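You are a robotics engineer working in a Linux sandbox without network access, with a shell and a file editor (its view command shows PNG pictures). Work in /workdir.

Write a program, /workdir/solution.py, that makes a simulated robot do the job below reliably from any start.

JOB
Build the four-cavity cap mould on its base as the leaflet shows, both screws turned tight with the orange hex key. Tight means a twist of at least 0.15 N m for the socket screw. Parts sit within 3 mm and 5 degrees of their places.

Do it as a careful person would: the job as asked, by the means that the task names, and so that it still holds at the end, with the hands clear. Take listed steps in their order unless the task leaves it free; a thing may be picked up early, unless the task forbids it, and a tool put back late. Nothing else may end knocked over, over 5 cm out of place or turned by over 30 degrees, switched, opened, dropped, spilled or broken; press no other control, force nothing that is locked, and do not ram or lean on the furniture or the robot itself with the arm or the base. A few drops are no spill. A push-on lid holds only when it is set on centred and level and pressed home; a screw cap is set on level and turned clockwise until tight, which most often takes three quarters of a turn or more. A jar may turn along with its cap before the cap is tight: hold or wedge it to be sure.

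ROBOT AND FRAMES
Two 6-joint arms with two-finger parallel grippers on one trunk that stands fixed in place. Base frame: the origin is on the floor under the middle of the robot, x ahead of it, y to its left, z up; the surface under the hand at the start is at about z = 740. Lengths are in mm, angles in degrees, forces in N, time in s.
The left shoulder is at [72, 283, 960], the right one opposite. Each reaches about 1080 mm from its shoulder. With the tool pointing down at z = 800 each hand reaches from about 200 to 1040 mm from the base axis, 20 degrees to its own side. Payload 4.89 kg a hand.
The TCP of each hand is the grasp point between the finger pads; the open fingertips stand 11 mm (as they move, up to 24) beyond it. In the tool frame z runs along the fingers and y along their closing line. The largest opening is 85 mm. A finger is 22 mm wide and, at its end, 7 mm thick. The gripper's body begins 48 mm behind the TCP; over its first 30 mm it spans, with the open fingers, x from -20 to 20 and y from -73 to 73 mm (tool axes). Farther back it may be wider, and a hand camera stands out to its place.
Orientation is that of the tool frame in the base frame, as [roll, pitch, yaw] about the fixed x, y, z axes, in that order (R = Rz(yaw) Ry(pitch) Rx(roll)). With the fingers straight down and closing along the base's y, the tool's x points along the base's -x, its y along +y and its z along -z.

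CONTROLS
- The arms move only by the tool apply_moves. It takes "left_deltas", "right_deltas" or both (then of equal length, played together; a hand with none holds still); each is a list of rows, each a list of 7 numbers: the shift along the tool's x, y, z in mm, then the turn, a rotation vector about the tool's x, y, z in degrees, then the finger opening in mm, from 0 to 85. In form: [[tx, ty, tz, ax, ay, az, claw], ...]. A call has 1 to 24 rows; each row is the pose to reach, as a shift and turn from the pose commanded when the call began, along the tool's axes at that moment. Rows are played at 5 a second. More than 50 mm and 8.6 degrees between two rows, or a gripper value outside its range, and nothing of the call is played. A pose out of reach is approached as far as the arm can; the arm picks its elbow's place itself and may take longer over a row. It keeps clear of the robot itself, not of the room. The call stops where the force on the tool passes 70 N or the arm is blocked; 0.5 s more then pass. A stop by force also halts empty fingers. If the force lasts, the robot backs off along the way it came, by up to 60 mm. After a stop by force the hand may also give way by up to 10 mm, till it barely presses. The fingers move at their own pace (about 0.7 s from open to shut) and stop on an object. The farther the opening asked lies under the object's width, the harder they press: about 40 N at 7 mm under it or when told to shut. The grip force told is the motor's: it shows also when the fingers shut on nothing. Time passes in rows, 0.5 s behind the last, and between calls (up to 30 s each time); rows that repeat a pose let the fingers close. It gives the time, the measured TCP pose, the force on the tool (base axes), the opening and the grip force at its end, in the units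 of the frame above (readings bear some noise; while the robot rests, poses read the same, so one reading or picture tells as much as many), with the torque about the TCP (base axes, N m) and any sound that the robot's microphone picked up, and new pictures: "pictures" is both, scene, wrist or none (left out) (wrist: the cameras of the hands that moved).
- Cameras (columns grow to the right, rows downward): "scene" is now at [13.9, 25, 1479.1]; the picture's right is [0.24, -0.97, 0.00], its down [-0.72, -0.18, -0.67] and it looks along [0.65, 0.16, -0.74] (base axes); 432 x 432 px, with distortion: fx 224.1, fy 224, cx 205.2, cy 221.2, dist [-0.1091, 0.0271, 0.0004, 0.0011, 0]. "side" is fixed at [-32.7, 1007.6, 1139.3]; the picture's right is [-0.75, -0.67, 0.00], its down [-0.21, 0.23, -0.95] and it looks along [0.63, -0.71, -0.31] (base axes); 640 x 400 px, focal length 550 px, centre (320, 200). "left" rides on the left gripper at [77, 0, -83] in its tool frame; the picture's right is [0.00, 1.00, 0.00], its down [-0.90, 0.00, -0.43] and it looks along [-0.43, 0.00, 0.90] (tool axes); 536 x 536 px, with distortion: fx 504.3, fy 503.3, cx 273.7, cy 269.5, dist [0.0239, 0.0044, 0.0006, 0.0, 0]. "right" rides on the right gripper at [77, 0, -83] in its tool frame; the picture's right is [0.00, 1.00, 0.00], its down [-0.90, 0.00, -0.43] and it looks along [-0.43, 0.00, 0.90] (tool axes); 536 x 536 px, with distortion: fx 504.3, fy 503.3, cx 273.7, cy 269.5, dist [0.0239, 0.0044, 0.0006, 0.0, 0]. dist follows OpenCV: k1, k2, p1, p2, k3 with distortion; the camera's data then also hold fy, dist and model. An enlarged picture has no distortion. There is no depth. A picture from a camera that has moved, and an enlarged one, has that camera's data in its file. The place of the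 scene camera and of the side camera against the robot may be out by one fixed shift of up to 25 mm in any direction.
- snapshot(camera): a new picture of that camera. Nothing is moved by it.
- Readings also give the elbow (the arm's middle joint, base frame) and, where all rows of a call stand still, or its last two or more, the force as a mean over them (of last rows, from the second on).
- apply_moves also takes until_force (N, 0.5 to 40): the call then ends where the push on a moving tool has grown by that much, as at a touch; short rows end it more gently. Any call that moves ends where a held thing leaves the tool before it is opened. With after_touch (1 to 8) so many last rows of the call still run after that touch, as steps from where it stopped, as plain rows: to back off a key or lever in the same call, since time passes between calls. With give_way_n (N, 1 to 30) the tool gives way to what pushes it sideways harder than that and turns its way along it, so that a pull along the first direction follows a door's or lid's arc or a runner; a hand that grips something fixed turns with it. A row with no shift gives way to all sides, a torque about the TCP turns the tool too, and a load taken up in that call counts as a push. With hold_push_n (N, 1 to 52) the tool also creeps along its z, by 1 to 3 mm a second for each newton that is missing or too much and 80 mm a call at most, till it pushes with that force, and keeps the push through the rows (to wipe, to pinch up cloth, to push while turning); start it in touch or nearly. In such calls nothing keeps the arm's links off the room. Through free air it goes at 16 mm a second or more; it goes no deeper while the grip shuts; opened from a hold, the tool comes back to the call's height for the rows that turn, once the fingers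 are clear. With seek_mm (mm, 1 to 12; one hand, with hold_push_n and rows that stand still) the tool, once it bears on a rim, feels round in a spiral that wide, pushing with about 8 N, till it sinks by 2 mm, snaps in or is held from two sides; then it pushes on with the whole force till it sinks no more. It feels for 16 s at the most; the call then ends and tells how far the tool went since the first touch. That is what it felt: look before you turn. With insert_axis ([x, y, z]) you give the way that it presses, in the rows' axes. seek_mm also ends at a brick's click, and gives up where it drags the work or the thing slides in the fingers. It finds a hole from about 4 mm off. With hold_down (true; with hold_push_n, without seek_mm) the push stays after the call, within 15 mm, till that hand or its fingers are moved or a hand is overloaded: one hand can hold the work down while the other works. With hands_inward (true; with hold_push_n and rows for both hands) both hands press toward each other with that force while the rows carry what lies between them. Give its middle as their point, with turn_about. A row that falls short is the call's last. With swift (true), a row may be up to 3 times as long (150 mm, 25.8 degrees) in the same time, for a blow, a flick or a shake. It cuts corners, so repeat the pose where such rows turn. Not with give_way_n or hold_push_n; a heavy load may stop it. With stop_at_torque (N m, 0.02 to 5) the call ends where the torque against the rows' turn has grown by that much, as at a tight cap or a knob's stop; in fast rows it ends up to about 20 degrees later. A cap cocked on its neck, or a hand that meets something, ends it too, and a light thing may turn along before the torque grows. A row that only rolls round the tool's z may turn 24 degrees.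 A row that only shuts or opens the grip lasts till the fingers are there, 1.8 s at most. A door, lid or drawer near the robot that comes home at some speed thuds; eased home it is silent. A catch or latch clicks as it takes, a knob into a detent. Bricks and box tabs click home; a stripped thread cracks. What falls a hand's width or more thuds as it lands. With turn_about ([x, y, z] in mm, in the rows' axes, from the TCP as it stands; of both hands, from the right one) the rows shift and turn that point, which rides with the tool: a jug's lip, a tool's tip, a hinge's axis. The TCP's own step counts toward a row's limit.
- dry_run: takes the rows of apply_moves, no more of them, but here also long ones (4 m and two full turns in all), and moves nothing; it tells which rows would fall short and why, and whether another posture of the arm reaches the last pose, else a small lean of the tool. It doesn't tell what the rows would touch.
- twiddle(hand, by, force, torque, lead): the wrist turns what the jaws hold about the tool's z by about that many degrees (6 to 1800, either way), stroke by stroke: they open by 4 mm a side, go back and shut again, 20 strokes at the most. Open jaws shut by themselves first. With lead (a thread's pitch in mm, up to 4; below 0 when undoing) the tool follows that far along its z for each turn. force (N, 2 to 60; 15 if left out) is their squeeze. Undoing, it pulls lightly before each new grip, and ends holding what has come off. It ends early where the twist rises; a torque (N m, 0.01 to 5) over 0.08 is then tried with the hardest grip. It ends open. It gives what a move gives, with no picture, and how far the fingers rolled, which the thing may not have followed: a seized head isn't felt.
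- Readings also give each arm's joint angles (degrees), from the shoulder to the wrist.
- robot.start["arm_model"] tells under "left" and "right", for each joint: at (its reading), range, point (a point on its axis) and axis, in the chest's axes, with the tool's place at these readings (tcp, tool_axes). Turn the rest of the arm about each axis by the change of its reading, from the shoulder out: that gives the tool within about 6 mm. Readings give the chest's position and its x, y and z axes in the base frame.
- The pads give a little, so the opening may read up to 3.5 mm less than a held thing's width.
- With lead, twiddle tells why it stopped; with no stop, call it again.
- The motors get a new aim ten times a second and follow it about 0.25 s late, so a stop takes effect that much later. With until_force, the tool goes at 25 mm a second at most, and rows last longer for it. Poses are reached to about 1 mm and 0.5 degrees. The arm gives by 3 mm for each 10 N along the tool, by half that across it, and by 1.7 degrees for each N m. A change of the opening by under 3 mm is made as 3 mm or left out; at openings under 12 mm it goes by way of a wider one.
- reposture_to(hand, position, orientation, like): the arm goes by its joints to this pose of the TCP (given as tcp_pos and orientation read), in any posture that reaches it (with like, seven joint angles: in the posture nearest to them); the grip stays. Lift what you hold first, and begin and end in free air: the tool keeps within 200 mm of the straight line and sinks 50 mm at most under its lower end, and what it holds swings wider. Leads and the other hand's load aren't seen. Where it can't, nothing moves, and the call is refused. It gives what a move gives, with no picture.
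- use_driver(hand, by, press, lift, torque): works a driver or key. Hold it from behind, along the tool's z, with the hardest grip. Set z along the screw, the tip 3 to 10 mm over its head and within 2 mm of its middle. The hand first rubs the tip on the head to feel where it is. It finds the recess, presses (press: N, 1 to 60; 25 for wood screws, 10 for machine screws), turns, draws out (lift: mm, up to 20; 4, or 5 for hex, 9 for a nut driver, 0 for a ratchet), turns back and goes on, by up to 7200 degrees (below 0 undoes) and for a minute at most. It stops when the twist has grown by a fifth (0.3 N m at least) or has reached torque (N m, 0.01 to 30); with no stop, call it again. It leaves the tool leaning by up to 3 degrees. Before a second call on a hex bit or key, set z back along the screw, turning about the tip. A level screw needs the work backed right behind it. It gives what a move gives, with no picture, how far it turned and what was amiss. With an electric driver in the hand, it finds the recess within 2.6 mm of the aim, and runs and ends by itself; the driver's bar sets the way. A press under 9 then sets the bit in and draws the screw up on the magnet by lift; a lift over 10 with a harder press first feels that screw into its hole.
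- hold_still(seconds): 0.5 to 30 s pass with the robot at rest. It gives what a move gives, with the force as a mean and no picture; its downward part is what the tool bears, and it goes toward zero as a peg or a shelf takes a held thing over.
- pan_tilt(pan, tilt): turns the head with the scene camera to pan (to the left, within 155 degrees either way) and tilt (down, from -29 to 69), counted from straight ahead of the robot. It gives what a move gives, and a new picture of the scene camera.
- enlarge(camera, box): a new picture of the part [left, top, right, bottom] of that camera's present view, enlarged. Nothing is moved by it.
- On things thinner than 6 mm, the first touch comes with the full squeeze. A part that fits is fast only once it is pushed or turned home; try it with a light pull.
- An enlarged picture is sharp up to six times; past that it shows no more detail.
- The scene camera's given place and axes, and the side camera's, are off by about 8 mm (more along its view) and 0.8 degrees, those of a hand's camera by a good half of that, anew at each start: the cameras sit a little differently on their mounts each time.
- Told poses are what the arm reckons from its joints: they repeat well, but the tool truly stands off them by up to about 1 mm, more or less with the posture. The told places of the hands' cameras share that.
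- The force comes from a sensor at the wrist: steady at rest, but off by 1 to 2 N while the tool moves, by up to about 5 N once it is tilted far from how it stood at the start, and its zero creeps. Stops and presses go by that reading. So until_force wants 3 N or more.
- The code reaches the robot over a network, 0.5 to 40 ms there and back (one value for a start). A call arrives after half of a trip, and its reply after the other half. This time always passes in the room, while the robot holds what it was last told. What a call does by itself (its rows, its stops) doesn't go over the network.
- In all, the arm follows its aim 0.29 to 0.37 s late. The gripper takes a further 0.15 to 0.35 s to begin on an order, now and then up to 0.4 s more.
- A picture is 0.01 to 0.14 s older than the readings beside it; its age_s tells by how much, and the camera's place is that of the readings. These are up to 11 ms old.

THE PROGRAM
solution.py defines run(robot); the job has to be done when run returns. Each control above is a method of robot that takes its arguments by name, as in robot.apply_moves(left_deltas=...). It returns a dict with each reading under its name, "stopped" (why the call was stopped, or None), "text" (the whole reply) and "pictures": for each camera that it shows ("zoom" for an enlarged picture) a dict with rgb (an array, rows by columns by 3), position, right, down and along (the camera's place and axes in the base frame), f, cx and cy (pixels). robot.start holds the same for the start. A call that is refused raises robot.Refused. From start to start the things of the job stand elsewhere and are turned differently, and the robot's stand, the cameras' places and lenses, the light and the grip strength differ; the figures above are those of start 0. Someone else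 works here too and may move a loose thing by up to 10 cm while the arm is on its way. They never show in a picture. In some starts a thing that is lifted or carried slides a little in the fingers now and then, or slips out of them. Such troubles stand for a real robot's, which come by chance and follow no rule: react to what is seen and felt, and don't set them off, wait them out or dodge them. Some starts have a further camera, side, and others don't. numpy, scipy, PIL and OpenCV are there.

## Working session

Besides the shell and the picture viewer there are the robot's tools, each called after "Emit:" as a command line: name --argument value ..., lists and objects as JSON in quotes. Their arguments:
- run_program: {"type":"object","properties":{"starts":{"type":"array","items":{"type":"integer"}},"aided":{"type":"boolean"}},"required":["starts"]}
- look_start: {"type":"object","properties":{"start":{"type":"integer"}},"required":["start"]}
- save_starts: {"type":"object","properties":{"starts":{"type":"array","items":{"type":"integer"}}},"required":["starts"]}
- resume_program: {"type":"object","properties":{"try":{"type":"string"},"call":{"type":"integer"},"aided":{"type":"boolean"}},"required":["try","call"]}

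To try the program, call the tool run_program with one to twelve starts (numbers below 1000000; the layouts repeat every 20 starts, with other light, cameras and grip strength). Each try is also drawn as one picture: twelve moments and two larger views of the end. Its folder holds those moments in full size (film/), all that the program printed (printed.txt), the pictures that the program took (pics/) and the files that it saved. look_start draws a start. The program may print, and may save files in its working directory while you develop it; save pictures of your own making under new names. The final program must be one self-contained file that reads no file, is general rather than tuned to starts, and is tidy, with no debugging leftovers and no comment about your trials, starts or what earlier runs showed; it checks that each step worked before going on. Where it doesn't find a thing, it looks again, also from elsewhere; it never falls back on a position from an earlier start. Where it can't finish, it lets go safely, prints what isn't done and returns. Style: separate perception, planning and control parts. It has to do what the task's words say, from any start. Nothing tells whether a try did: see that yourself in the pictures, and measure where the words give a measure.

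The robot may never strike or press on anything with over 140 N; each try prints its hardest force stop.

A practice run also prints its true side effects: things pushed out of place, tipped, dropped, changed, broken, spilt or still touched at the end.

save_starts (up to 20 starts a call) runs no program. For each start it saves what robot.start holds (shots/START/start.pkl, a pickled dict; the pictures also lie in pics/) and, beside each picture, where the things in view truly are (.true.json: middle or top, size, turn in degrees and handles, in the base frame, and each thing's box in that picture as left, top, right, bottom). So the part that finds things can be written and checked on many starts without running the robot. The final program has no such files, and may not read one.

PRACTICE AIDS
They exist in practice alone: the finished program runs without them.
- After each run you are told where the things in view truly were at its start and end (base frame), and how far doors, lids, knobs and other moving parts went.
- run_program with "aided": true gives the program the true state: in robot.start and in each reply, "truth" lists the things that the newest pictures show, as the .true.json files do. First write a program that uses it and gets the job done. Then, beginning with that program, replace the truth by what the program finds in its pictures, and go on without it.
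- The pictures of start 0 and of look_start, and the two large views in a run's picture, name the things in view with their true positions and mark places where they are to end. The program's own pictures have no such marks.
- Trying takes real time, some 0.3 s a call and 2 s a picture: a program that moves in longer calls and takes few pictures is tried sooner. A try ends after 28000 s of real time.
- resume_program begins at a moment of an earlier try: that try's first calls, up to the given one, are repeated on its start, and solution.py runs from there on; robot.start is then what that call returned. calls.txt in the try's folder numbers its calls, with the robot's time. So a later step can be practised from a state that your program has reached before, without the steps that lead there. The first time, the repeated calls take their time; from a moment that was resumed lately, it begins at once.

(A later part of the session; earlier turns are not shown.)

```bash
cd /workdir && cat src/10_geometry.py src/20_kit.py src/25_hand.py
```

```text
"""Builds the four-cavity cap mould on its base, in the order of the leaflet.

Parts of this file: geometry, the kit, perception, planning, control, skills, the job.
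Lengths are in mm and angles in degrees; a pose is a 4 x 4 matrix in the base frame.
"""
from contextlib import suppress
from copy import copy
from dataclasses import dataclass
from functools import cached_property, lru_cache, partial
from itertools import islice, permutations, product

import cv2
import numpy as np
from numpy.lib.stride_tricks import sliding_window_view
from scipy.optimize import least_squares
from scipy.spatial import ConvexHull
from scipy.spatial.transform import Rotation

# ======================================================================================
# Geometry
# ======================================================================================

UP = np.array([0.0, 0.0, 1.0])


def shift(x=0.0, y=0.0, z=0.0):
    pose = np.eye(4)
    pose[:3, 3] = x, y, z
    return pose


def turn(x=0.0, y=0.0, z=0.0):
    """The pose turned by a rotation vector."""
    pose = np.eye(4)
    pose[:3, :3] = cv2.Rodrigues(np.radians([x, y, z]))[0]
    return pose


def motion(step):
    """The pose for six numbers: a shift and a rotation vector."""
    return shift(*step[:3]) @ turn(*step[3:])


def turn_of(pose):
    return Rotation.from_matrix(pose[:3, :3]).as_rotvec(degrees=True)


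def step_of(pose):
    return np.r_[pose[:3, 3], turn_of(pose)]


def inverse(pose):
    return np.linalg.inv(pose)


def apply(pose, points):
    return np.asarray(points, float) @ pose[:3, :3].T + pose[:3, 3]


def length(vectors):
    return np.linalg.norm(vectors, axis=-1)


def unit(vectors):
    return vectors / np.maximum(length(vectors), 1e-9)[..., None]


def wrap(angle):
    return (angle + 180.0) % 360.0 - 180.0


def bearing(vector):
    return np.degrees(np.arctan2(vector[1], vector[0]))


def angle_between(a, b):
    return np.degrees(np.arctan2(length(np.cross(a, b)), a @ b))


def swing(a, b):
    """The shortest rotation vector that takes direction a to direction b."""
    return unit(np.cross(a, b)) * angle_between(a, b)


def distance_to_segment(points, start, end):
    along = np.clip((points - start) @ (end - start) / length(end - start) ** 2, 0, 1)
    return length(points - start - along[..., None] * (end - start))


def level(position, yaw=0.0):
    return shift(*position) @ turn(z=yaw)


def raised(pose, height):
    return shift(z=height) @ pose


def tool_down(position, heading, tilt=0.0):
    """Fingers down, camera looking toward heading; a tilt of 25 makes it look straight down."""
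    return level(position, heading) @ turn(y=180.0 + tilt)


def lean_and_heading(tool):
    """Splits a tool's orientation into its lean (a rotation vector) and its heading."""
    lean = swing(-UP, tool[:3, 2])
    return lean, bearing(-(turn(*-lean) @ tool)[:3, 0])


def apart(a, b):
    """The level distance between two poses."""
    return length(a[:2, 3] - b[:2, 3])


# ======================================================================================
# The kit: what its parts look like and where each belongs
# ======================================================================================

WOOD, STEEL, BRASS, BLUE, RED, BLACK = range(6)


def circle(radius, height, x=0.0):
    """An edge, like all edges an array of points, each with its direction: n x 2 x 3."""
    angles = np.linspace(0, 2 * np.pi, int(14 + 2 * radius), endpoint=False)
    spokes = np.c_[np.cos(angles), np.sin(angles), 0 * angles]
    return np.stack([[x, 0, height] + radius * spokes, np.cross(UP, spokes)], axis=1)


def line(start, end):
    start, end = np.array(start, float), np.array(end, float)
    count = int(max(8, 2 + length(end - start) / 4))
    points = start + np.outer((np.arange(count) + 0.5) / count, end - start)
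    return np.stack([points, np.tile(unit(end - start), (count, 1))], axis=1)


def flanks(start, end, radius, eye):
    """The two outlines of a rod, as the eye sees them."""
    axis = line(start, end)
    point, direction = axis[0]
    toward = eye - point - (eye - point) @ direction * direction
    near = min(1.0, radius / max(length(toward), 1e-9))
    aside = np.sqrt(1 - near**2) * np.cross(direction, unit(toward))
    return [axis + [radius * (near * unit(toward) + side * aside), np.zeros(3)] for side in (-1, 1)]


class Turned:
    """A round solid, given by the corners (radius, height) of its profile from the foot up."""

    def __init__(self, *profile):
        self.profile = np.array(profile, float)
        radius = self.profile[:, 0].max()
        self.bounds = np.array([[-radius, -radius, profile[0][1]], [radius, radius, profile[-1][1]]])

    def distance(self, points):
        radii, heights = self.profile.T
        flat = np.stack([length(points[..., :2]), points[..., 2]], axis=-1)
        corners = np.vstack([[0, heights[0]], self.profile, [0, heights[-1]]])
        sides, offsets = np.diff(corners, axis=0), flat[..., None, :] - corners[:-1]
        along = np.clip((offsets * sides).sum(-1) / (sides**2).sum(-1), 0, 1)
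        gap = length(offsets - along[..., None] * sides).min(-1)
        inside = flat[..., 0] < np.interp(flat[..., 1], heights, radii, left=-1, right=-1)
        return np.where(inside, -gap, gap)

    def edges(self, eye):
        edges = [circle(radius, height) for radius, height in self.profile]
        for (radius, low), (next_radius, high) in zip(self.profile, self.profile[1:]):
            if radius == next_radius:
                edges += flanks([0, 0, low], [0, 0, high], radius, eye)
        return edges


class HexRod:
    """A six-sided upright rod, one corner toward x."""

    def __init__(self, width, low, high):
        self.width, self.rise = width, (high - low) * UP
        self.corners = np.array([apply(turn(z=angle), [width / np.sqrt(3), 0, low]) for angle in range(0, 360, 60)])
        self.bounds = np.array([self.corners.min(0), self.corners.max(0) + self.rise])

    def distance(self, points):
        aside = (points @ unit(np.cross(UP, self.corners)).T).max(-1) - self.width / 2
        return np.max([aside, self.bounds[0, 2] - points[..., 2], points[..., 2] - self.bounds[1, 2]], axis=0)

    def edges(self, eye):
        order = (self.corners @ np.cross(UP, eye)).argsort()
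        return ([line(corner, corner + self.rise) for corner in self.corners[order[[0, -1]]]]
                + [line(*pair) for pair in zip(self.corners, np.roll(self.corners, 1, axis=0))])


class Block:
    """A box about the origin of its frame, its edges sharp or rounded."""

    def __init__(self, size, frame=None, rounding=0.0):
        self.frame = shift(z=size[2] / 2) if frame is None else frame
        self.half, self.rounding = np.array(size) / 2 - rounding, rounding
        corners = apply(self.frame, np.array(list(product((-0.5, 0.5), repeat=3))) * size)
        self.bounds = np.array([corners.min(0), corners.max(0)])

    def distance(self, points):
        beyond = np.abs(apply(inverse(self.frame), points)) - self.half
        return length(np.maximum(beyond, 0)) + np.minimum(beyond.max(-1), 0) - self.rounding

    def edges(self, eye):
        edges = []
        for axis, a, b in product(range(3), (-1, 1), (-1, 1)):
            ends = apply(self.frame, np.roll([[-1, a, b], [1, a, b]], axis, axis=1) * self.half)
            edges += flanks(*ends, self.rounding, eye) if self.rounding else [line(*ends)]
        return edges


@dataclass(eq=False)
class Shape:
    """A kind of thing. Its origin is the middle of its foot and its length lies along x."""

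    name: str
    colour: int
    solids: tuple
    holes: tuple = ()  # (x, radius) of each opening in the top face
    grip_width: float = 0.0
    grip_level: float = 0.0  # of the fingertips, above the foot
    countersink: float = 0.0  # how much wider the openings are in the bottom face

    def __post_init__(self):
        corners = np.vstack([solid.bounds for solid in self.solids])
        self.bounds = np.array([corners.min(0), corners.max(0)])
        self.radius, self.height = self.bounds[1, 1], self.bounds[1, 2]
        self.round = all(isinstance(solid, Turned) for solid in self.solids)
        self.reversible = self.round and np.ptp(self.solids[0].profile[:, 0]) < 1.5  # much alike either way up
        self.waist = (self.grip_level + self.height) / 2 * UP  # the middle of what the fingers hold

    def distance(self, points):
        return np.min([solid.distance(points) for solid in self.solids], axis=0)

    def edges(self, eye):
        rims = [circle(radius, self.height, x) if eye[2] > 0 else circle(radius + self.countersink, 0, x)
                for x, radius in self.holes]
        return np.vstack(rims + [edge for solid in self.solids for edge in solid.edges(eye)])

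    def beyond_outline(self, flat):
        """How far points (x, y) lie outside the shape, seen from above."""
        if self.round:
            return length(flat) - self.radius
        return (np.abs(flat) - self.bounds[1, :2]).max(-1)

    def on_top_face(self, flat):
        inside = self.beyond_outline(flat) < -1.0
        for x, radius in self.holes:
            inside &= length(flat - [x, 0]) > radius
        return inside

    @cached_property
    def skin(self):
        """Points that outline the shape."""
        return self.edges(np.array([300, 0, 1000]))[:, 0]

    @cached_property
    def flesh(self):
        """Points that fill the shape."""
        points = np.array(list(product(*np.linspace(*self.bounds, 12).T)))
        return points[(self.distance(points) < -0.8) & self.on_top_face(points[:, :2])]

    def resting(self, rotation):
        """The pose in which the shape, turned so, touches a floor, its middle over the origin."""
        pose = rotation @ shift(*-self.bounds.mean(0))
        return raised(pose, -apply(pose, self.skin)[:, 2].min())


@dataclass(eq=False)
class Thing:
    shape: Shape
    pose: np.ndarray

    @property
    def top(self):
        return apply(self.pose, [0, 0, self.shape.height])

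    @property
    def middle(self):
        return apply(self.pose, self.shape.bounds.mean(0))

    @property
    def skin(self):
        return apply(self.pose, self.shape.skin)

    @property
    def tilt(self):
        return angle_between(self.pose[:3, 2], UP)

    @property
    def upright(self):
        return self.tilt < 30

    def overturned(self):
        return Thing(self.shape, self.pose @ shift(z=self.shape.height) @ turn(y=180))

    def distance(self, points, horizon):
        """The distance of points from the thing, worked out no farther than the horizon."""
        local = apply(inverse(self.pose), points)
        low, high = self.shape.bounds
        near = ((local > low - horizon) & (local < high + horizon)).all(-1)
        gaps = np.full(near.shape, float(horizon))
        if near.any():
            gaps[near] = np.minimum(horizon, self.shape.distance(local[near]))
        return gaps


def moved(things, move):
    return [Thing(thing.shape, move @ thing.pose) for thing in things]


def move_things(things, move):
    for thing in things:
        thing.pose = move @ thing.pose


def ends_of(thing):
    return [thing.pose @ shift(x=x) for x in thing.shape.bounds[:, 0]]


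def members(groups):
    return [thing for group in groups for thing in group]


def pairs(*holes):
    return tuple((side * x, radius) for x, radius in holes for side in (-1, 1))


def plate(name, colour, height, holes, grip_level=1.5):
    return Shape(name, colour, (Block((268, 56, height)),), holes, 56.0, grip_level)


def turned(name, colour, profile, bore, grip_width, grip_level):
    return Shape(name, colour, (Turned(*profile),), ((0, bore),) if bore else (), grip_width, grip_level, 0.9)


BASE = Shape("mould base", STEEL, (Block((300, 110, 25)),),
             pairs((21, 15.3), (63, 15.3), (92, 4.15), (117, 6.35)))
RETAINER = plate("core retainer plate", BLACK, 12, pairs((21, 12.85), (63, 12.85), (92, 4.15), (117, 6.35)))
STRIPPER = plate("stripper plate", BLUE, 12, pairs((21, 16.75), (63, 16.75), (92, 7.5), (117, 6.15)))
CAVITY = plate("cavity plate", STEEL, 26, pairs((117, 9.75)) + ((0, 5.3),), grip_level=4.0)
CORE = turned("core", STEEL, [(15, 0.2), (15, 6), (12.2, 6), (12.2, 37), (11.75, 46.4), (10.2, 48)], 0, 24.6, 24)
SCREW = turned("socket screw", BLACK, [(3.8, 0.8), (3.8, 16), (6.35, 16), (6.35, 24)], 3.5, 13.0, 13.5)
PILLAR = turned("guide pillar", STEEL, [(6, 0), (6, 75.8), (4.8, 77)], 0, 12.0, 56)
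RING = turned("stripper ring", BRASS, [(15.45, 0), (16.4, 1), (16.4, 11), (15.45, 12)], 12.75, 32.6, 1.5)
BUSH = turned("guide bush", BRASS, [(9.3, 0.3), (9.3, 22), (12.4, 22), (12.4, 31.2), (11.6, 32)], 6.35, 24.5, 19)
SPRUE = turned("sprue bush", STEEL, [(5, 0), (5, 12), (12, 12), (12, 24.8), (10.8, 26)], 2.0, 24.0, 14.5)
LOCATOR = turned("locating ring", RED, [(23.85, 0), (24.8, 1), (24.8, 11), (23.85, 12)], 12.3, 49.6, 1.5)
KEY = Shape("hex key", BRASS, (HexRod(5.9, 0.7, 100), Block((72, 18, 20), shift(z=110), rounding=5)),
            grip_width=18.0, grip_level=92.5)
KEY_HANDLE = turned("handle of the key", BRASS, [(10, 0), (10, 72)], 0, 0, 0)
KEY_TIP = Shape("tip of the key", BLACK, (HexRod(5.9, 0.7, 10),))
HOLDER = Shape("holder", STEEL, (Block((230, 50, 34)),), ((-95, 6.8), (-55, 6.8), (-18, 4.7), (18, 4.7), (97, 4.16)))
LEAFLET = Shape("leaflet", STEEL, (Block((419, 300, 2), turn(x=57.7) @ shift(y=150, z=-1)),))
PRINTED_RINGS = np.array([[-160, 27, 43], [-36, 37, 59], [128, 24, 38]])  # red, in the leaflet's lowest row
PARKED_ARM = Shape("upper arm of the resting side", STEEL, (Turned((75, -55), (75, 500)),))

KEY_SLOT = level((97, 0, 5), 90)  # in the holder's frame
PLAY_IN_HOLDER = {PILLAR: [1, 1, 0, 4, 4, 0], KEY: [1, 1, 0, 4, 4, 8], SPRUE: [2, 2, 0, 0, 0, 0]}


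def whole_kit():
    """All that stands on the table, in groups that stay together. The first of a group carries the rest."""
    holder = [Thing(HOLDER, np.eye(4)), Thing(PILLAR, shift(-95, 0, 5)), Thing(PILLAR, shift(-55, 0, 5)),
              Thing(SPRUE, shift(56, 0, 22)), Thing(KEY, KEY_SLOT)]
    singles = [LEAFLET, BASE, RETAINER, STRIPPER, CAVITY, LOCATOR] + 4 * [CORE, RING] + 2 * [BUSH, SCREW]
    return [holder] + [[Thing(shape, np.eye(4))] for shape in singles]


@dataclass(frozen=True)
class Seat:
    """The place of one part in the mould."""

    shape: Shape
    x: float  # along the base, from its middle
    level: float  # of the part's foot, above the table
    lead: float  # how far above that level the part first meets the mould
    proud: float = 0.0  # how far above it the fingers run out of room and have to let go


CAVITY_XS, SCREW_XS, PILLAR_XS = (-63, -21, 21, 63), (-92, 92), (-117, 117)
BEFORE_TIGHTENING = ([Seat(CORE, x, 19, 6) for x in CAVITY_XS] + [Seat(RETAINER, 0, 25, 42)]
                     + [Seat(SCREW, x, 25, 12) for x in SCREW_XS])
AFTER_TIGHTENING = ([Seat(PILLAR, x, 5, 32) for x in PILLAR_XS] + [Seat(STRIPPER, 0, 37, 45)]
                    + [Seat(RING, x, 45, 22, 3) for x in CAVITY_XS] + [Seat(CAVITY, 0, 49, 33)]
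                    + [Seat(BUSH, x, 53, 29, 3.5) for x in PILLAR_XS]
                    + [Seat(SPRUE, 0, 63, 12), Seat(LOCATOR, 0, 75, 14)])
SCREW_HEAD, SOCKET_DEPTH, SCREW_TRAVEL = 8.0, 5.3, 5.0
TIGHT_TORQUE = 0.15  # N m


# ======================================================================================
# The hand
# ======================================================================================

WIDE_OPEN = 85.0
HAND_BODY = [[80, 0, -98, 28], [0, -10, -110, 38], [0, 10, -110, 38],  # balls: x, y, z, radius
             [0, 0, -150, 45], [0, 0, -195, 42], [0, 0, -242, 42]]
CAMERA = shift(77, 0, -83) @ turn(y=-25.5) @ turn(z=90)  # as designed, in the tool frame


def fingertips(opening):
    """How far the fingertips stand beyond the TCP."""
    return np.interp(opening, [25, 40, 56, 70, 85], [24.5, 22.6, 20, 17, 11])


def finger_sections(opening, side):
    """Cross-sections of one finger from its tip back, each as its corners in the tool frame."""
    tip, inner = fingertips(opening), opening / 2
    sections = [(tip, 11, inner + 7.5), (tip - 15, 11, inner + 12), (tip - 30, 11, inner + 18),
                (tip - 48, 18, inner + 33), (-50, 20, 72), (-78, 20, 72)]
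    return np.array([[[x, side * y, z] for x in (-half, 0, half) for y in (inner, outer)]
                     for z, half, outer in sections])
```

```bash
cd /workdir && cat src/30_perception.py
```

```text
# ======================================================================================
# Perception
# ======================================================================================

# log(red / green) and log(blue / green) of each colour, less those of the table's wood.
TINTS = np.array([[0, 0], [-0.25, 0.41], [0.25, -0.55], [-1.05, 1.1], [1.5, 0.3]], np.float32)
FAINT_EDGE = 0.07  # the contrast at which an edge counts half


def sample(image, pixels, interpolation=cv2.INTER_LINEAR):
    grid = np.clip(pixels, -1, 4096).astype(np.float32).reshape(len(pixels), -1, 2)
    values = cv2.remap(image, grid, None, interpolation, borderMode=cv2.BORDER_REPLICATE)
    return values.reshape(pixels.shape[:-1] + image.shape[2:])


def tones(rgb, blur, floor):
    """Brightness, redness and blueness of each pixel, on a log scale."""
    red, green, blue = cv2.split(np.log(cv2.GaussianBlur(rgb.astype(np.float32), (0, 0), blur) + floor))
    return cv2.merge([green, red - green, blue - green])


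def told_pose(picture):
    pose = shift(*picture["position"])
    left, _, right = np.linalg.svd(np.c_[picture["right"], picture["down"], picture["along"]])
    pose[:3, :3] = left @ right
    return pose


class Camera:
    """A hand's camera: how it sits on its mount, and the tint in which it shows the table."""

    def __init__(self):
        self.mount, self.calibrated, self.wood = np.eye(4), False, None

    def learn_wood(self, views):
        tints = np.vstack([tones(view.rgb, 1.0, 6)[::4, ::4, 1:].reshape(-1, 2) for view in views])
        warmth = tints[:, 0] - tints[:, 1]
        self.wood = np.median(tints[(warmth > 0.35) & (warmth < 1.0)], axis=0)


class View:
    """One picture of a hand's camera."""

    def __init__(self, picture, camera, opening):
        self.rgb, self.camera, self.opening = np.asarray(picture["rgb"], np.uint8), camera, opening
        self.told = told_pose(picture)
        self.tool = self.told @ inverse(CAMERA)
        self.focal = np.array([picture["f"], picture.get("fy", picture["f"])])
        self.centre = np.array([picture["cx"], picture["cy"]]) - 0.5
        self.distortion = picture.get("dist", np.zeros(5))
        self.size = np.array(self.rgb.shape[1::-1])
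        self.heeded = np.ones(self.rgb.shape[:2], np.uint8)

    @property
    def pose(self):
        return self.told @ self.camera.mount

    @property
    def eye(self):
        return self.pose[:3, 3]

    def project(self, points):
        local = apply(inverse(self.pose), points)
        x, y = np.moveaxis(local[..., :2] / np.maximum(local[..., 2:], 1.0), -1, 0)
        k1, k2, p1, p2, k3 = self.distortion
        square = np.minimum(x * x + y * y, 1.0)
        gain = 1 + square * (k1 + square * (k2 + square * k3)) + 2 * (p1 * y + p2 * x)
        return np.stack([x * gain + p2 * square, y * gain + p1 * square], -1) * self.focal + self.centre

    def pixel_size(self, point):
        return max(apply(inverse(self.pose), point)[2], 50.0) / self.focal[0]

    def frames(self, points):
        pixels = self.project(points)
        return ((pixels > 3) & (pixels < self.size - 4)).all(-1)

    def on_level(self, pixel, height):
        """The point at this height that a pixel shows."""
        ray = self.pose[:3, :3] @ np.r_[(pixel - self.centre) / self.focal, 1]
        return self.eye + ray * (self.eye[2] - height) / max(-ray[2], 0.4)

    @property
    def beside_fingers(self):
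        mask = np.ones(self.rgb.shape[:2], np.uint8)
        margin = 3 if self.camera.calibrated else 40
        for side in (-1, 1):
            sections = self.project(apply(self.tool, finger_sections(self.opening, side)))
            for first, second in zip(sections, sections[1:]):
                hull = cv2.convexHull(np.vstack([first, second]).astype(np.int32))
                cv2.fillConvexPoly(mask, hull, 0)
                cv2.polylines(mask, [hull], True, 0, margin)
        return mask

    def shows(self, points):
        """Which points lie in the picture and not behind the fingers."""
        return self.frames(points) & (sample(self.beside_fingers, self.project(points), cv2.INTER_NEAREST) > 0)

    @cached_property
    def colours(self):
        tone = tones(self.rgb, 0.7, 6)
        labels = length(tone[:, :, None, 1:] - self.camera.wood - TINTS).argmin(-1).astype(np.uint8)
        brightness = tone[..., 0]
        usual = np.median(brightness[labels == WOOD] if np.mean(labels == WOOD) > 0.05 else brightness)
        labels[(labels <= STEEL) & (brightness < usual - 0.95)] = BLACK
        return labels

    def colours_at(self, points):
        return sample(self.colours, self.project(points), cv2.INTER_NEAREST)


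@lru_cache(maxsize=6)
def slopes(view, blur):
    """The picture's gradients, scaled so that a step reads as its contrast."""
    tone = tones(view.rgb, blur, 15) * np.float32([0.7, 1.2, 1.0])
    return [cv2.Sobel(tone, -1, dx, 1 - dx, scale=np.hypot(blur, 1.0) * 2.5 / 8) * view.heeded[..., None]
            for dx in (1, 0)]


def edge_contrast(view, pixels, normals, blur):
    """The squared contrast across and along an edge that is thought to run through these pixels."""
    by_x, by_y = (sample(image, pixels) for image in slopes(view, blur))
    nx, ny = normals[..., :1].astype(np.float32), normals[..., 1:].astype(np.float32)
    return ((by_x * nx + by_y * ny) ** 2).sum(-1), ((by_x * ny - by_y * nx) ** 2).sum(-1)


def edge_likeness(across, along):
    return across / (across + 6 * along + FAINT_EDGE**2)


def edge_pixels(view, edges):
    pixels = view.project(edges[:, 0])
    directions = unit(view.project(edges[:, 0] + 0.1 * edges[:, 1]) - pixels)
    return pixels, directions[:, ::-1] * [1, -1]


def carried(edges, move):
    return np.stack([apply(move, edges[:, 0]), edges[:, 1] @ move[:3, :3].T], axis=1)


def unhidden(points, eye, things):
    """Which points have none of the things between them and the eye."""
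    reaches = np.cumsum(np.minimum(0.6 * 1.25 ** np.arange(36), 5.0))
    rays = points[:, None] + unit(eye - points)[:, None] * reaches[:, None]
    free = np.ones(len(points), bool)
    for thing in things:
        free[free] = (thing.distance(rays[free], 0.0) > -0.12).all(1)
    return free


def visible_edges(view, things, others=(), held=False):
    edges = np.vstack([carried(thing.shape.edges(apply(inverse(thing.pose), view.eye)), thing.pose)
                       for thing in things])
    edges = edges[view.frames(edges[:, 0]) if held else view.shows(edges[:, 0])]
    return edges[unhidden(edges[:, 0], view.eye, [*things, *others])]


def match_edges(view, edges, band):
    """For each model edge point: the nearest picture edge within a band, its normal, a weight."""
    pixels, normals = edge_pixels(view, edges)
    offsets = np.arange(-np.ceil(2 * band), np.ceil(2 * band) + 1) / 2
    across, along = edge_contrast(view, pixels[:, None] + offsets[:, None] * normals[:, None], normals[:, None], 0.8)
    before, here, after = across[:, :-2], across[:, 1:-1], across[:, 2:]
    merit = edge_likeness(here, along[:, 1:-1]) * ((here >= before) & (here > after))
    best = np.arange(len(edges)), (merit * here**0.1 * np.exp(-((offsets[1:-1] / band) ** 2))).argmax(1)
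    peak = (before[best] - after[best]) / np.minimum(before[best] - 2 * here[best] + after[best], -1e-9)
    found = offsets[1:-1][best[1]] + np.clip(peak, -1, 1) / 4
    return pixels + found[:, None] * normals, normals, merit[best] ** 2


@dataclass
class Fit:
    """A rigid move that lays the model on the picture, and the share of its edges found there."""

    move: np.ndarray
    support: float = 0.0
    count: int = 0


class Locator:
    """Finds things that stay together in some views, within a leeway about the axes of a pivot."""

    def __init__(self, views, things, pivot, leeway, others=(), held=False):
        self.views, self.things, self.others, self.held = views, things, others, held
        self.pivot, self.leeway = pivot, np.array(leeway, float)
        self.pixel = np.mean([view.pixel_size(pivot[:3, 3]) for view in views])
        self.grain = max(0.8, 1.5 * self.pixel, self.leeway[:3].max() / 9)

    def best(self):
        fits = [(self.refined(step), step) for step in [np.zeros(6), *self.likely_steps()]]
        return max(fits, key=lambda pair: pair[0].support - 0.01 * pair[1].any())[0]

    def move(self, step):
        return self.pivot @ motion(step) @ inverse(self.pivot)

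    def outlines(self, step):
        """Each view with the edges that it would show after a step, given as they lie before it."""
        things = moved(self.things, self.move(step))
        shown = {view: visible_edges(view, things, self.others, self.held) for view in self.views}
        return {view: carried(edges, inverse(self.move(step))) for view, edges in shown.items() if len(edges) >= 12}

    def pixels(self, outlines, step):
        return np.vstack([view.project(apply(self.move(step), edges[:, 0])) for view, edges in outlines.items()])

    def likeness(self, outlines, step, shifts, blur, most):
        """For each further shift after a step, the share of the edges that the views show."""
        parts = []
        for view, edges in outlines.items():
            edges = carried(edges[:: 1 + len(edges) // most], self.move(step))
            pixels = view.project(edges[:, 0] + (shifts @ self.pivot[:3, :3].T)[:, None])
            parts.append(edge_likeness(*edge_contrast(view, pixels, edge_pixels(view, edges)[1], round(max(0.8, blur), 1))))
        return np.hstack(parts).mean(1)

    def grids(self, outlines):
        """The shifts and the turns to try: each axis spaced by what it alone changes in the pictures."""
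        axes, pixels = np.flatnonzero(self.leeway > 0.5), self.pixels(outlines, np.zeros(6))
        flows = [(self.pixels(outlines, np.eye(6)[axis]) - pixels).ravel() for axis in axes]
        own_flows = np.abs(np.diag(np.linalg.qr(np.transpose(flows), mode="r"))) / np.sqrt(len(pixels))
        values = [[0.0]] * 6
        for axis, flow in zip(axes, own_flows):
            spacing = min(8.0, self.grain / self.pixel / max(flow, 1e-6))
            count = np.round(self.leeway[axis] / spacing - 0.2)
            values[axis] = np.arange(-count, count + 1) * spacing
        return np.array(list(product(*values[:3]))), np.array(list(product(*values[3:])))

    def likely_steps(self, wanted=4):
        """Tries a grid of shifts and turns against the blurred pictures."""
        if not (unturned := self.outlines(np.zeros(6))):
            return []
        (shifts, rotations), ranked = self.grids(unturned), []
        for rotation in rotations:
            step = np.r_[0, 0, 0, rotation]
            if outlines := self.outlines(step) if length(rotation) > 6 else unturned:
                scores = self.likeness(outlines, step, shifts, 0.45 * self.grain / self.pixel, 200)
                for _ in range(2):
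                    top = scores.argmax()
                    ranked.append((scores[top], np.r_[shifts[top], rotation]))
                    scores[length(shifts - shifts[top]) < 2.1 * self.grain] = 0
        return [step for score, step in sorted(ranked, key=lambda pair: -pair[0])[:wanted] if score and step.any()]

    def refined(self, step, bands=(1.5, 1.2, 0.9, 0.7, 0.7)):
        """Draws the model onto the nearest edges in ever narrower bands, by robust least squares."""
        if not (outlines := self.outlines(step)):
            return Fit(np.eye(4))
        noise = np.hypot(0.3, 0.15 / self.pixel)
        stiffness = np.diag(np.maximum(self.leeway / 2, 1e-4) ** -2)
        for band in np.maximum(np.array(bands) * self.grain / self.pixel, 2.0):
            matches = [match_edges(view, carried(edges, self.move(step)), band) for view, edges in outlines.items()]
            targets, normals, weights = map(np.concatenate, zip(*matches))

            def misses(trial):
                return ((self.pixels(outlines, trial) - targets) * normals).sum(1)

            miss = misses(step)
            slope = np.array([misses(step + 0.01 * axis) - miss for axis in np.eye(6)]).T / 0.01
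            for _ in range(3):
                trust = weights / (1 + (miss / max(1.2, band / 3)) ** 2) * 30 / len(miss) / noise**2
                change = np.linalg.solve(slope.T * trust @ slope + stiffness, -slope.T * trust @ miss - stiffness @ step)
                step, miss = step + change, miss + slope @ change
        support, = self.likeness(outlines, step, np.zeros((1, 3)), 0.2 / self.pixel, 2000)
        return Fit(self.move(step), float(support), len(miss))


def colour_share(view, thing, colour):
    """How much of a thing shows a colour; of one that stands, how much of its top face."""
    shape = thing.shape
    flat = np.array(list(product(*np.linspace(*shape.bounds[:, :2], 25).T, [shape.height])))
    points = apply(thing.pose, flat[shape.on_top_face(flat[:, :2])] if thing.upright else shape.flesh)
    points = points[view.shows(points)]
    return np.mean(view.colours_at(points) == colour) if len(points) else 0.0


class Plan:
    """The views laid together on one level plane, as seen from straight above."""

    def __init__(self, views, height, cell):
        reached = [view.on_level(view.size * corner, height)[:2] for view in views for corner in product((0, 1), repeat=2)]
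        low, high = np.min(reached, axis=0), np.max(reached, axis=0)
        xs, ys = np.meshgrid(np.arange(low[0], high[0], cell), np.arange(low[1], high[1], cell))
        self.points = np.dstack([xs, ys, np.full(xs.shape, height)])
        self.layers = [np.where(view.shows(self.points), view.colours_at(self.points), 255) for view in views]
        self.covers = np.sum([layer != 255 for layer in self.layers], axis=0)

    def share(self, colour):
        votes = np.sum([layer == colour for layer in self.layers], axis=0)
        return (votes / np.maximum(self.covers, 1)).astype(np.float32)


def colour_patches(views, shape, table, wanted):
    """Poses at which a patch of the shape's colour has about the outline of its top."""
    cell = 1.5 if shape.round else 4.0
    plan = Plan(views, table + shape.height, cell)
    own, seen = plan.share(shape.colour), (plan.covers > 0).astype(np.float32)
    steps = np.arange(-(half := int((length(shape.bounds[1, :2]) + 20) / cell)), half + 1) * cell
    best, best_yaw = np.zeros_like(own), np.zeros_like(own)

    def mean(image, region):
        return cv2.filter2D(image, -1, np.float32(region / region.sum()), borderType=cv2.BORDER_CONSTANT)

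    for yaw in [0] if shape.round else range(0, 180, 3):
        flat = np.dstack(np.meshgrid(steps, steps)) @ turn(z=yaw)[:2, :2]
        face, beyond = shape.on_top_face(flat), shape.beyond_outline(flat)
        around = (beyond > 1.5 * cell) & (beyond < 4.5 * cell)
        score = mean(own, face) / np.maximum(mean(seen, face), 0.7)
        score *= mean(seen - own, around) / np.maximum(mean(seen, around), 0.7)
        best_yaw[score > best] = yaw
        best = np.maximum(best, score)
    poses = []
    while len(poses) < wanted and best.max() > 0.3:
        top = np.unravel_index(best.argmax(), best.shape)
        poses.append(level([*plan.points[top][:2], table], best_yaw[top]))
        best[length(plan.points - plan.points[top]) < max(14.0, 0.3 * shape.bounds[1, 0])] = 0
    return poses


def on_table(view, things, reach, others=()):
    """Fits things that rest together at a known height. An uncalibrated camera needs more leeway."""
    first, slack = things[0], 0.0 if view.camera.calibrated else 1.0
    yaw = reach / 4 if not first.shape.round else 3 * reach * abs(np.sin(np.radians(first.tilt)))
    pivot = first.pose if first.upright else level(first.middle)
    return Locator([view], things, pivot, [reach, reach, 18 * slack, slack / 2, slack / 2, yaw], others).best()


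def wood_share(view, thing):
    """How much of the table just around a standing thing shows as bare wood."""
    low, high = thing.shape.bounds[:, :2]
    flat = np.array(list(product(*np.linspace(low - 14, high + 14, 12).T)))
    rim = flat[np.maximum(low - flat, flat - high).max(1) > 13]
    points = apply(thing.pose, np.c_[rim, np.zeros(len(rim))])
    points = points[view.shows(points)]
    return np.mean(view.colours_at(points) == WOOD) if len(points) else 0.0


def sighting(views, things, others=()):
    """Checks a supposed group of standing things. Gives a merit, and its first thing where the views show it."""
    counts, merits, found = [], [], []
    for view in views:
        fit = on_table(view, things, 12.0, others)
        if fit.count >= 25:
            first = moved(things, fit.move)[0]
            ray = first.top - view.eye
            foot = first.pose[:3, 3] + ray * (things[0].top - first.top)[2] / ray[2]
            colour = 1.0 if first.shape is LEAFLET else colour_share(view, first, first.shape.colour)
            counts.append(fit.count)
            merits.append(fit.support * min(1.0, colour / 0.5) * min(1.0, wood_share(view, first) / 0.35))
            found.append(Thing(first.shape, level(foot, bearing(first.pose[:2, 0]))))
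    if not found:
        return 0.0, things[0]
    return np.average(merits, weights=counts), found[np.argmax(np.multiply(counts, merits))]


def leaflet_poses(views, table):
    """Poses at which red spots lie as the rings printed on the leaflet do."""
    plan = Plan(views, table + PRINTED_RINGS[:, 2].mean(), 2.0)
    count, labels = cv2.connectedComponents(cv2.dilate(np.uint8(plan.share(RED) > 0), np.ones((3, 3))))
    spots = np.array([plan.points[labels == label].mean(0) for label in range(1, count)])
    rings, poses = PRINTED_RINGS * [1, 1, 0], []
    for first, last in permutations(spots, 2):
        pose = level([*first[:2], table], bearing(last - first) - bearing(rings[2] - rings[0])) @ shift(*-rings[0])
        if all(length((spots - ring)[:, :2]).min() < 22 for ring in apply(pose, rings)):
            poses.append(pose)
    return poses


def large_candidates(views, group, table):
    shape, own = group[0].shape, moved(group, inverse(group[0].pose))
    if shape is LEAFLET:
        poses = leaflet_poses(views, table)
    else:
        markers = {shape, *[thing.shape for thing in group if thing.shape.holes and not thing.shape.round][-1:]}
        poses = [pose @ turn(z=yaw) for marker in markers for pose in colour_patches(views, marker, table, 4)
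                 for yaw in ((0, 180) if len(group) > 1 else (0,))]
    return [sighting(views, moved(own, pose)) for pose in poses]


def small_candidates(view, shape, table, others):
    trials = [Thing(shape, pose) for pose in colour_patches([view], shape, table, 10)]
    sightings = [sighting([view], [trial], others) for trial in trials
                 if not any(overlap(trial, other) for other in others)]
    return [(merit - 0.15, thing) for merit, thing in sightings]


def overlap(a, b):
    """Whether two supposed things claim the same spot of the table."""
    def within(first, second):
        low, high = second.shape.bounds
        spot = apply(inverse(second.pose), [*first.middle[:2], second.middle[2]])
        return ((spot > low) & (spot < high)).all()

    return within(a, b) or within(b, a) or length((a.middle - b.middle)[:2]) < 17


def discover(views, lost, table, known):
    """Looks for the lost groups standing on the table. Gives those that it finds, moved to where they are."""
    found = []
    for small in (False, True):
        candidates = []
        for shape, group in {group[0].shape: group for group in lost if group[0].shape.round == small}.items():
            if small:
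                candidates += members(small_candidates(view, shape, table, known + members(found)) for view in views)
            else:
                candidates += large_candidates(views, group, table)
        for merit, first in sorted(candidates, key=lambda entry: -entry[0]):
            wanted = [group for group in lost if group[0].shape is first.shape and group not in found]
            taken = any(overlap(first, other) for other in known + members(found))
            if wanted and merit > 0.4 and not taken:
                move_things(wanted[0], first.pose @ inverse(wanted[0][0].pose))
                found.append(wanted[0])
    return found


def silhouettes(view, things):
    mask = np.zeros(view.rgb.shape[:2], np.uint8)
    for thing in things:
        for solid in thing.shape.solids:
            pixels = view.project(apply(thing.pose, np.vstack(solid.edges(1000 * UP))[:, 0]))
            cv2.fillConvexPoly(mask, cv2.convexHull(np.clip(pixels, -9999, 9999).astype(np.int32)), 1)
    return cv2.dilate(mask, np.ones((9, 9))) > 0


def blind_to(view, things):
    """A copy of the view in which soft shadows and the edges of the things and of the fingers do not count."""
    blind = copy(view)
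    fine, broad = (length(np.dstack(slopes(view, blur))) for blur in (0.8, 3.0))
    blind.heeded = view.beside_fingers & (fine > 0.55 * broad)
    for point, direction in visible_edges(view, things):
        start, end = view.project(point + np.outer((-2.5, 2.5), direction)).round().astype(int).tolist()
        cv2.line(blind.heeded, start, end, 0, 4)
    return blind


def edge_maps(view, directions=12):
    """For edges of each direction, how much every pixel looks like one."""
    pixels = np.dstack(np.meshgrid(*map(np.arange, view.size)))
    normals = [turn(z=angle)[:2, 0] for angle in np.arange(directions) * 180 / directions]
    return np.array([edge_likeness(*edge_contrast(view, pixels, normal, 1.0)) ** 2 for normal in normals])


def every_way_up(shape, spot):
    """Poses of a round shape, its middle at a spot and its axis in all directions."""
    spacing = np.clip(330 / np.hypot(shape.radius, shape.height / 2), 9, 18)
    return [level(spot, yaw) @ turn(y=tilt) @ shift(z=-shape.height / 2)
            for tilt in np.linspace(0, 180, 2 * int(90 / spacing) + 1) if tilt < 91 or not shape.reversible
            for yaw in np.linspace(0, 360, int(1.01 + 360 * np.sin(np.radians(tilt)) / spacing), endpoint=False)]


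def freely_fitted(views, thing, others):
    """Draws a thing onto the edges of several views, free to shift and lean. Gives the fit and the moved thing."""
    for bands in ((4, 3, 2, 1.5), (1.5, 1, 0.7)):
        pivot, leeway = thing.pose @ shift(*thing.shape.bounds.mean(0)), [8, 8, 8, 25, 25, 0 if thing.shape.round else 25]
        fit = Locator(views, [thing], pivot, leeway, others).refined(np.zeros(6), bands)
        thing, = moved([thing], fit.move)
    return fit, thing


class Search:
    """Looks for a stray thing, lying anyhow, among the edges that no known thing accounts for."""

    def __init__(self, views, known, table):
        self.views, self.known, self.table = [blind_to(view, known) for view in views], known, table
        self.maps = {view: edge_maps(view) for view in self.views}

    def suspect_spots(self, shape, allowed, wanted):
        """The allowed points at which the views agree on stray edges beside the shape's colour."""
        alike = [thing for thing in self.known if thing.shape is LEAFLET
                 or thing.shape.colour == shape.colour and (thing.shape.round or thing.shape is KEY)]
        floor = Plan(self.views, self.table, 4.0).points
        points = np.vstack([floor + height * UP for height in range(8, 90, 10)])
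        logs, covers = np.zeros((2, *points.shape[:2]))
        for view, maps in self.maps.items():
            coloured = cv2.dilate(np.uint8(view.colours == shape.colour), np.ones((7, 7)))
            edges = maps.reshape(2, 2, -1, *maps.shape[1:]).max(2) * coloured * ~silhouettes(view, alike)
            spread = np.array([[cv2.GaussianBlur(one, (0, 0), 12) for one in half] for half in edges])
            crossing = np.sqrt(spread.prod(0)).sum(0)
            shown = view.shows(points)
            logs += shown * np.log(0.003 + sample(crossing, view.project(points)))
            covers += shown
        scores = np.exp((logs - 2.4) / (covers + 0.4)) * allowed(points) * (1 - (points[..., 2] - self.table) / 400)
        spots = []
        while len(spots) < wanted and scores.max() > 0.008:
            spots.append(points[np.unravel_index(scores.argmax(), scores.shape)])
            self.sc = getattr(self, 'sc', []) + [scores.max()]
            scores[length((points - spots[-1])[..., :2]) < 40] = 0
        return spots

    def slide(self, shape, poses, spot, wanted):
        """Shifts each trial pose to where it suits the views best. Gives the best few that differ."""
        steps = 2.0 * np.arange(-(count := min(22, 8 + shape.height // 4)), count + 1)
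        shifts, lookups, ranked = np.array(list(product(steps, steps, range(-16, 17, 2)))), {}, []
        for view, maps in self.maps.items():
            flows = np.round((view.project(spot + shifts) - view.project(spot)) / 2).astype(int)
            reach = np.abs(flows).max()
            coarse = [np.pad(cv2.GaussianBlur(cv2.dilate(one, np.ones((3, 3))), (0, 0), 2)[::2, ::2], reach) for one in maps]
            lookups[view] = sliding_window_view(np.array(coarse), [2 * reach + 1] * 2, (1, 2)), (flows + reach).T
        for pose in poses:
            total, count = np.zeros(len(shifts)), 50
            for view, (windows, (columns, rows)) in lookups.items():
                pixels, normals = edge_pixels(view, visible_edges(view, [Thing(shape, pose)]))
                directions = np.round(bearing(normals.T) / 180 * len(windows)).astype(int) % len(windows)
                x, y = np.round(pixels / 2).astype(int).T
                total, count = total + windows[directions, y, x].sum(0)[rows, columns], count + len(pixels)
            ranked.append((total.max() / count, shift(*shifts[total.argmax()]) @ pose))
        best = []
        for score, pose in sorted(ranked, key=lambda pair: -pair[0]):
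            if len(best) < wanted and all(length(apply(pose, shape.bounds) - apply(other, shape.bounds)).max() > 9 for other in best):
                best.append(pose)
        return best

    def judged(self, thing):
        """Refines a supposed thing. Gives a merit, and the thing where the views show it."""
        fit, thing = freely_fitted(self.views, thing, self.known)
        unobstructed = sum(len(visible_edges(view, [thing])) for view in self.views)
        colour = max(colour_share(view, thing, thing.shape.colour) for view in self.views)
        sound = fit.count > 60 and thing.skin[:, 2].min() > self.table - 5
        return sound * fit.support * min(1.0, fit.count / (0.6 * unobstructed + 1)) * min(1.0, colour / 0.4), thing

    def candidates(self, shape, spot):
        if shape.round:
            trials = every_way_up(shape, spot)
            trials += [raised(trials[end], height) for end in (0, -1) for height in (-25, 25, 45)]
        elif shape is KEY:
            trials = [handle @ shift(z=KEY_HANDLE.height / 2) @ turn(y=90) @ turn(x=roll) @ turn(y=skew) @ shift(z=-110)
                      for handle in self.slide(KEY_HANDLE, every_way_up(KEY_HANDLE, spot), spot, 1)
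                      for roll in range(0, 360, 6) for skew in (-4, 0, 4)]
        else:
            seeds = members(colour_patches(self.views, shape, self.table + height, 1) for height in (5, 30, 55))
            trials = [seed @ turn(y=pitch) @ turn(x=roll)
                      for seed in seeds for pitch in range(-15, 16, 5) for roll in range(-36, 37, 12)]
        return [self.judged(Thing(shape, pose)) for pose in self.slide(shape, trials, spot, 8)]


def calibrate(camera, views, things):
    """Finds how the camera sits on its mount, so that all views agree on where the things are.

    Gives the move that brings each thing to its place; all share one rise, that of the table.
    """
    def moves(values):
        return [thing.pose @ level([x, y, values[6]], yaw) @ inverse(thing.pose)
                for thing, (x, y, yaw) in zip(things, values[7:].reshape(-1, 3))]

    def misses(values):
        camera.mount, placed = motion(values[:6]), moves(values)
        return np.concatenate([values / spread] + [
            weights * ((view.project(apply(placed[index], points)) - targets) * normals).sum(1)
            for view, index, points, targets, normals, weights in matches])

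    spread = np.r_[[30.0] * 3, [3.0] * 3, 3.0, np.ravel([[60, 60, 0.01 if t.shape.round else 10] for t in things])]
    values = np.zeros(len(spread))
    for reach in (14.0, 2.0):
        matches = []
        placed = [Thing(thing.shape, move @ thing.pose) for thing, move in zip(things, moves(values))]
        for view, (index, thing) in product(views, enumerate(placed)):
            others = [other for other in placed if other is not thing]
            fit = on_table(view, [thing], reach, others)
            if fit.count >= 40 and fit.support > 0.4:
                edges = visible_edges(view, moved([thing], fit.move), others)
                targets, normals, weights = match_edges(view, edges, 2.5)
                points = apply(things[index].pose @ inverse(fit.move @ thing.pose), edges[:, 0])
                matches.append((view, index, points, targets, normals, np.sqrt(weights * 50 / len(edges))))
        values = least_squares(misses, values, loss="soft_l1", f_scale=0.3, x_scale="jac", max_nfev=15).x
        camera.mount, camera.calibrated = motion(values[:6]), True
    return moves(values)
```

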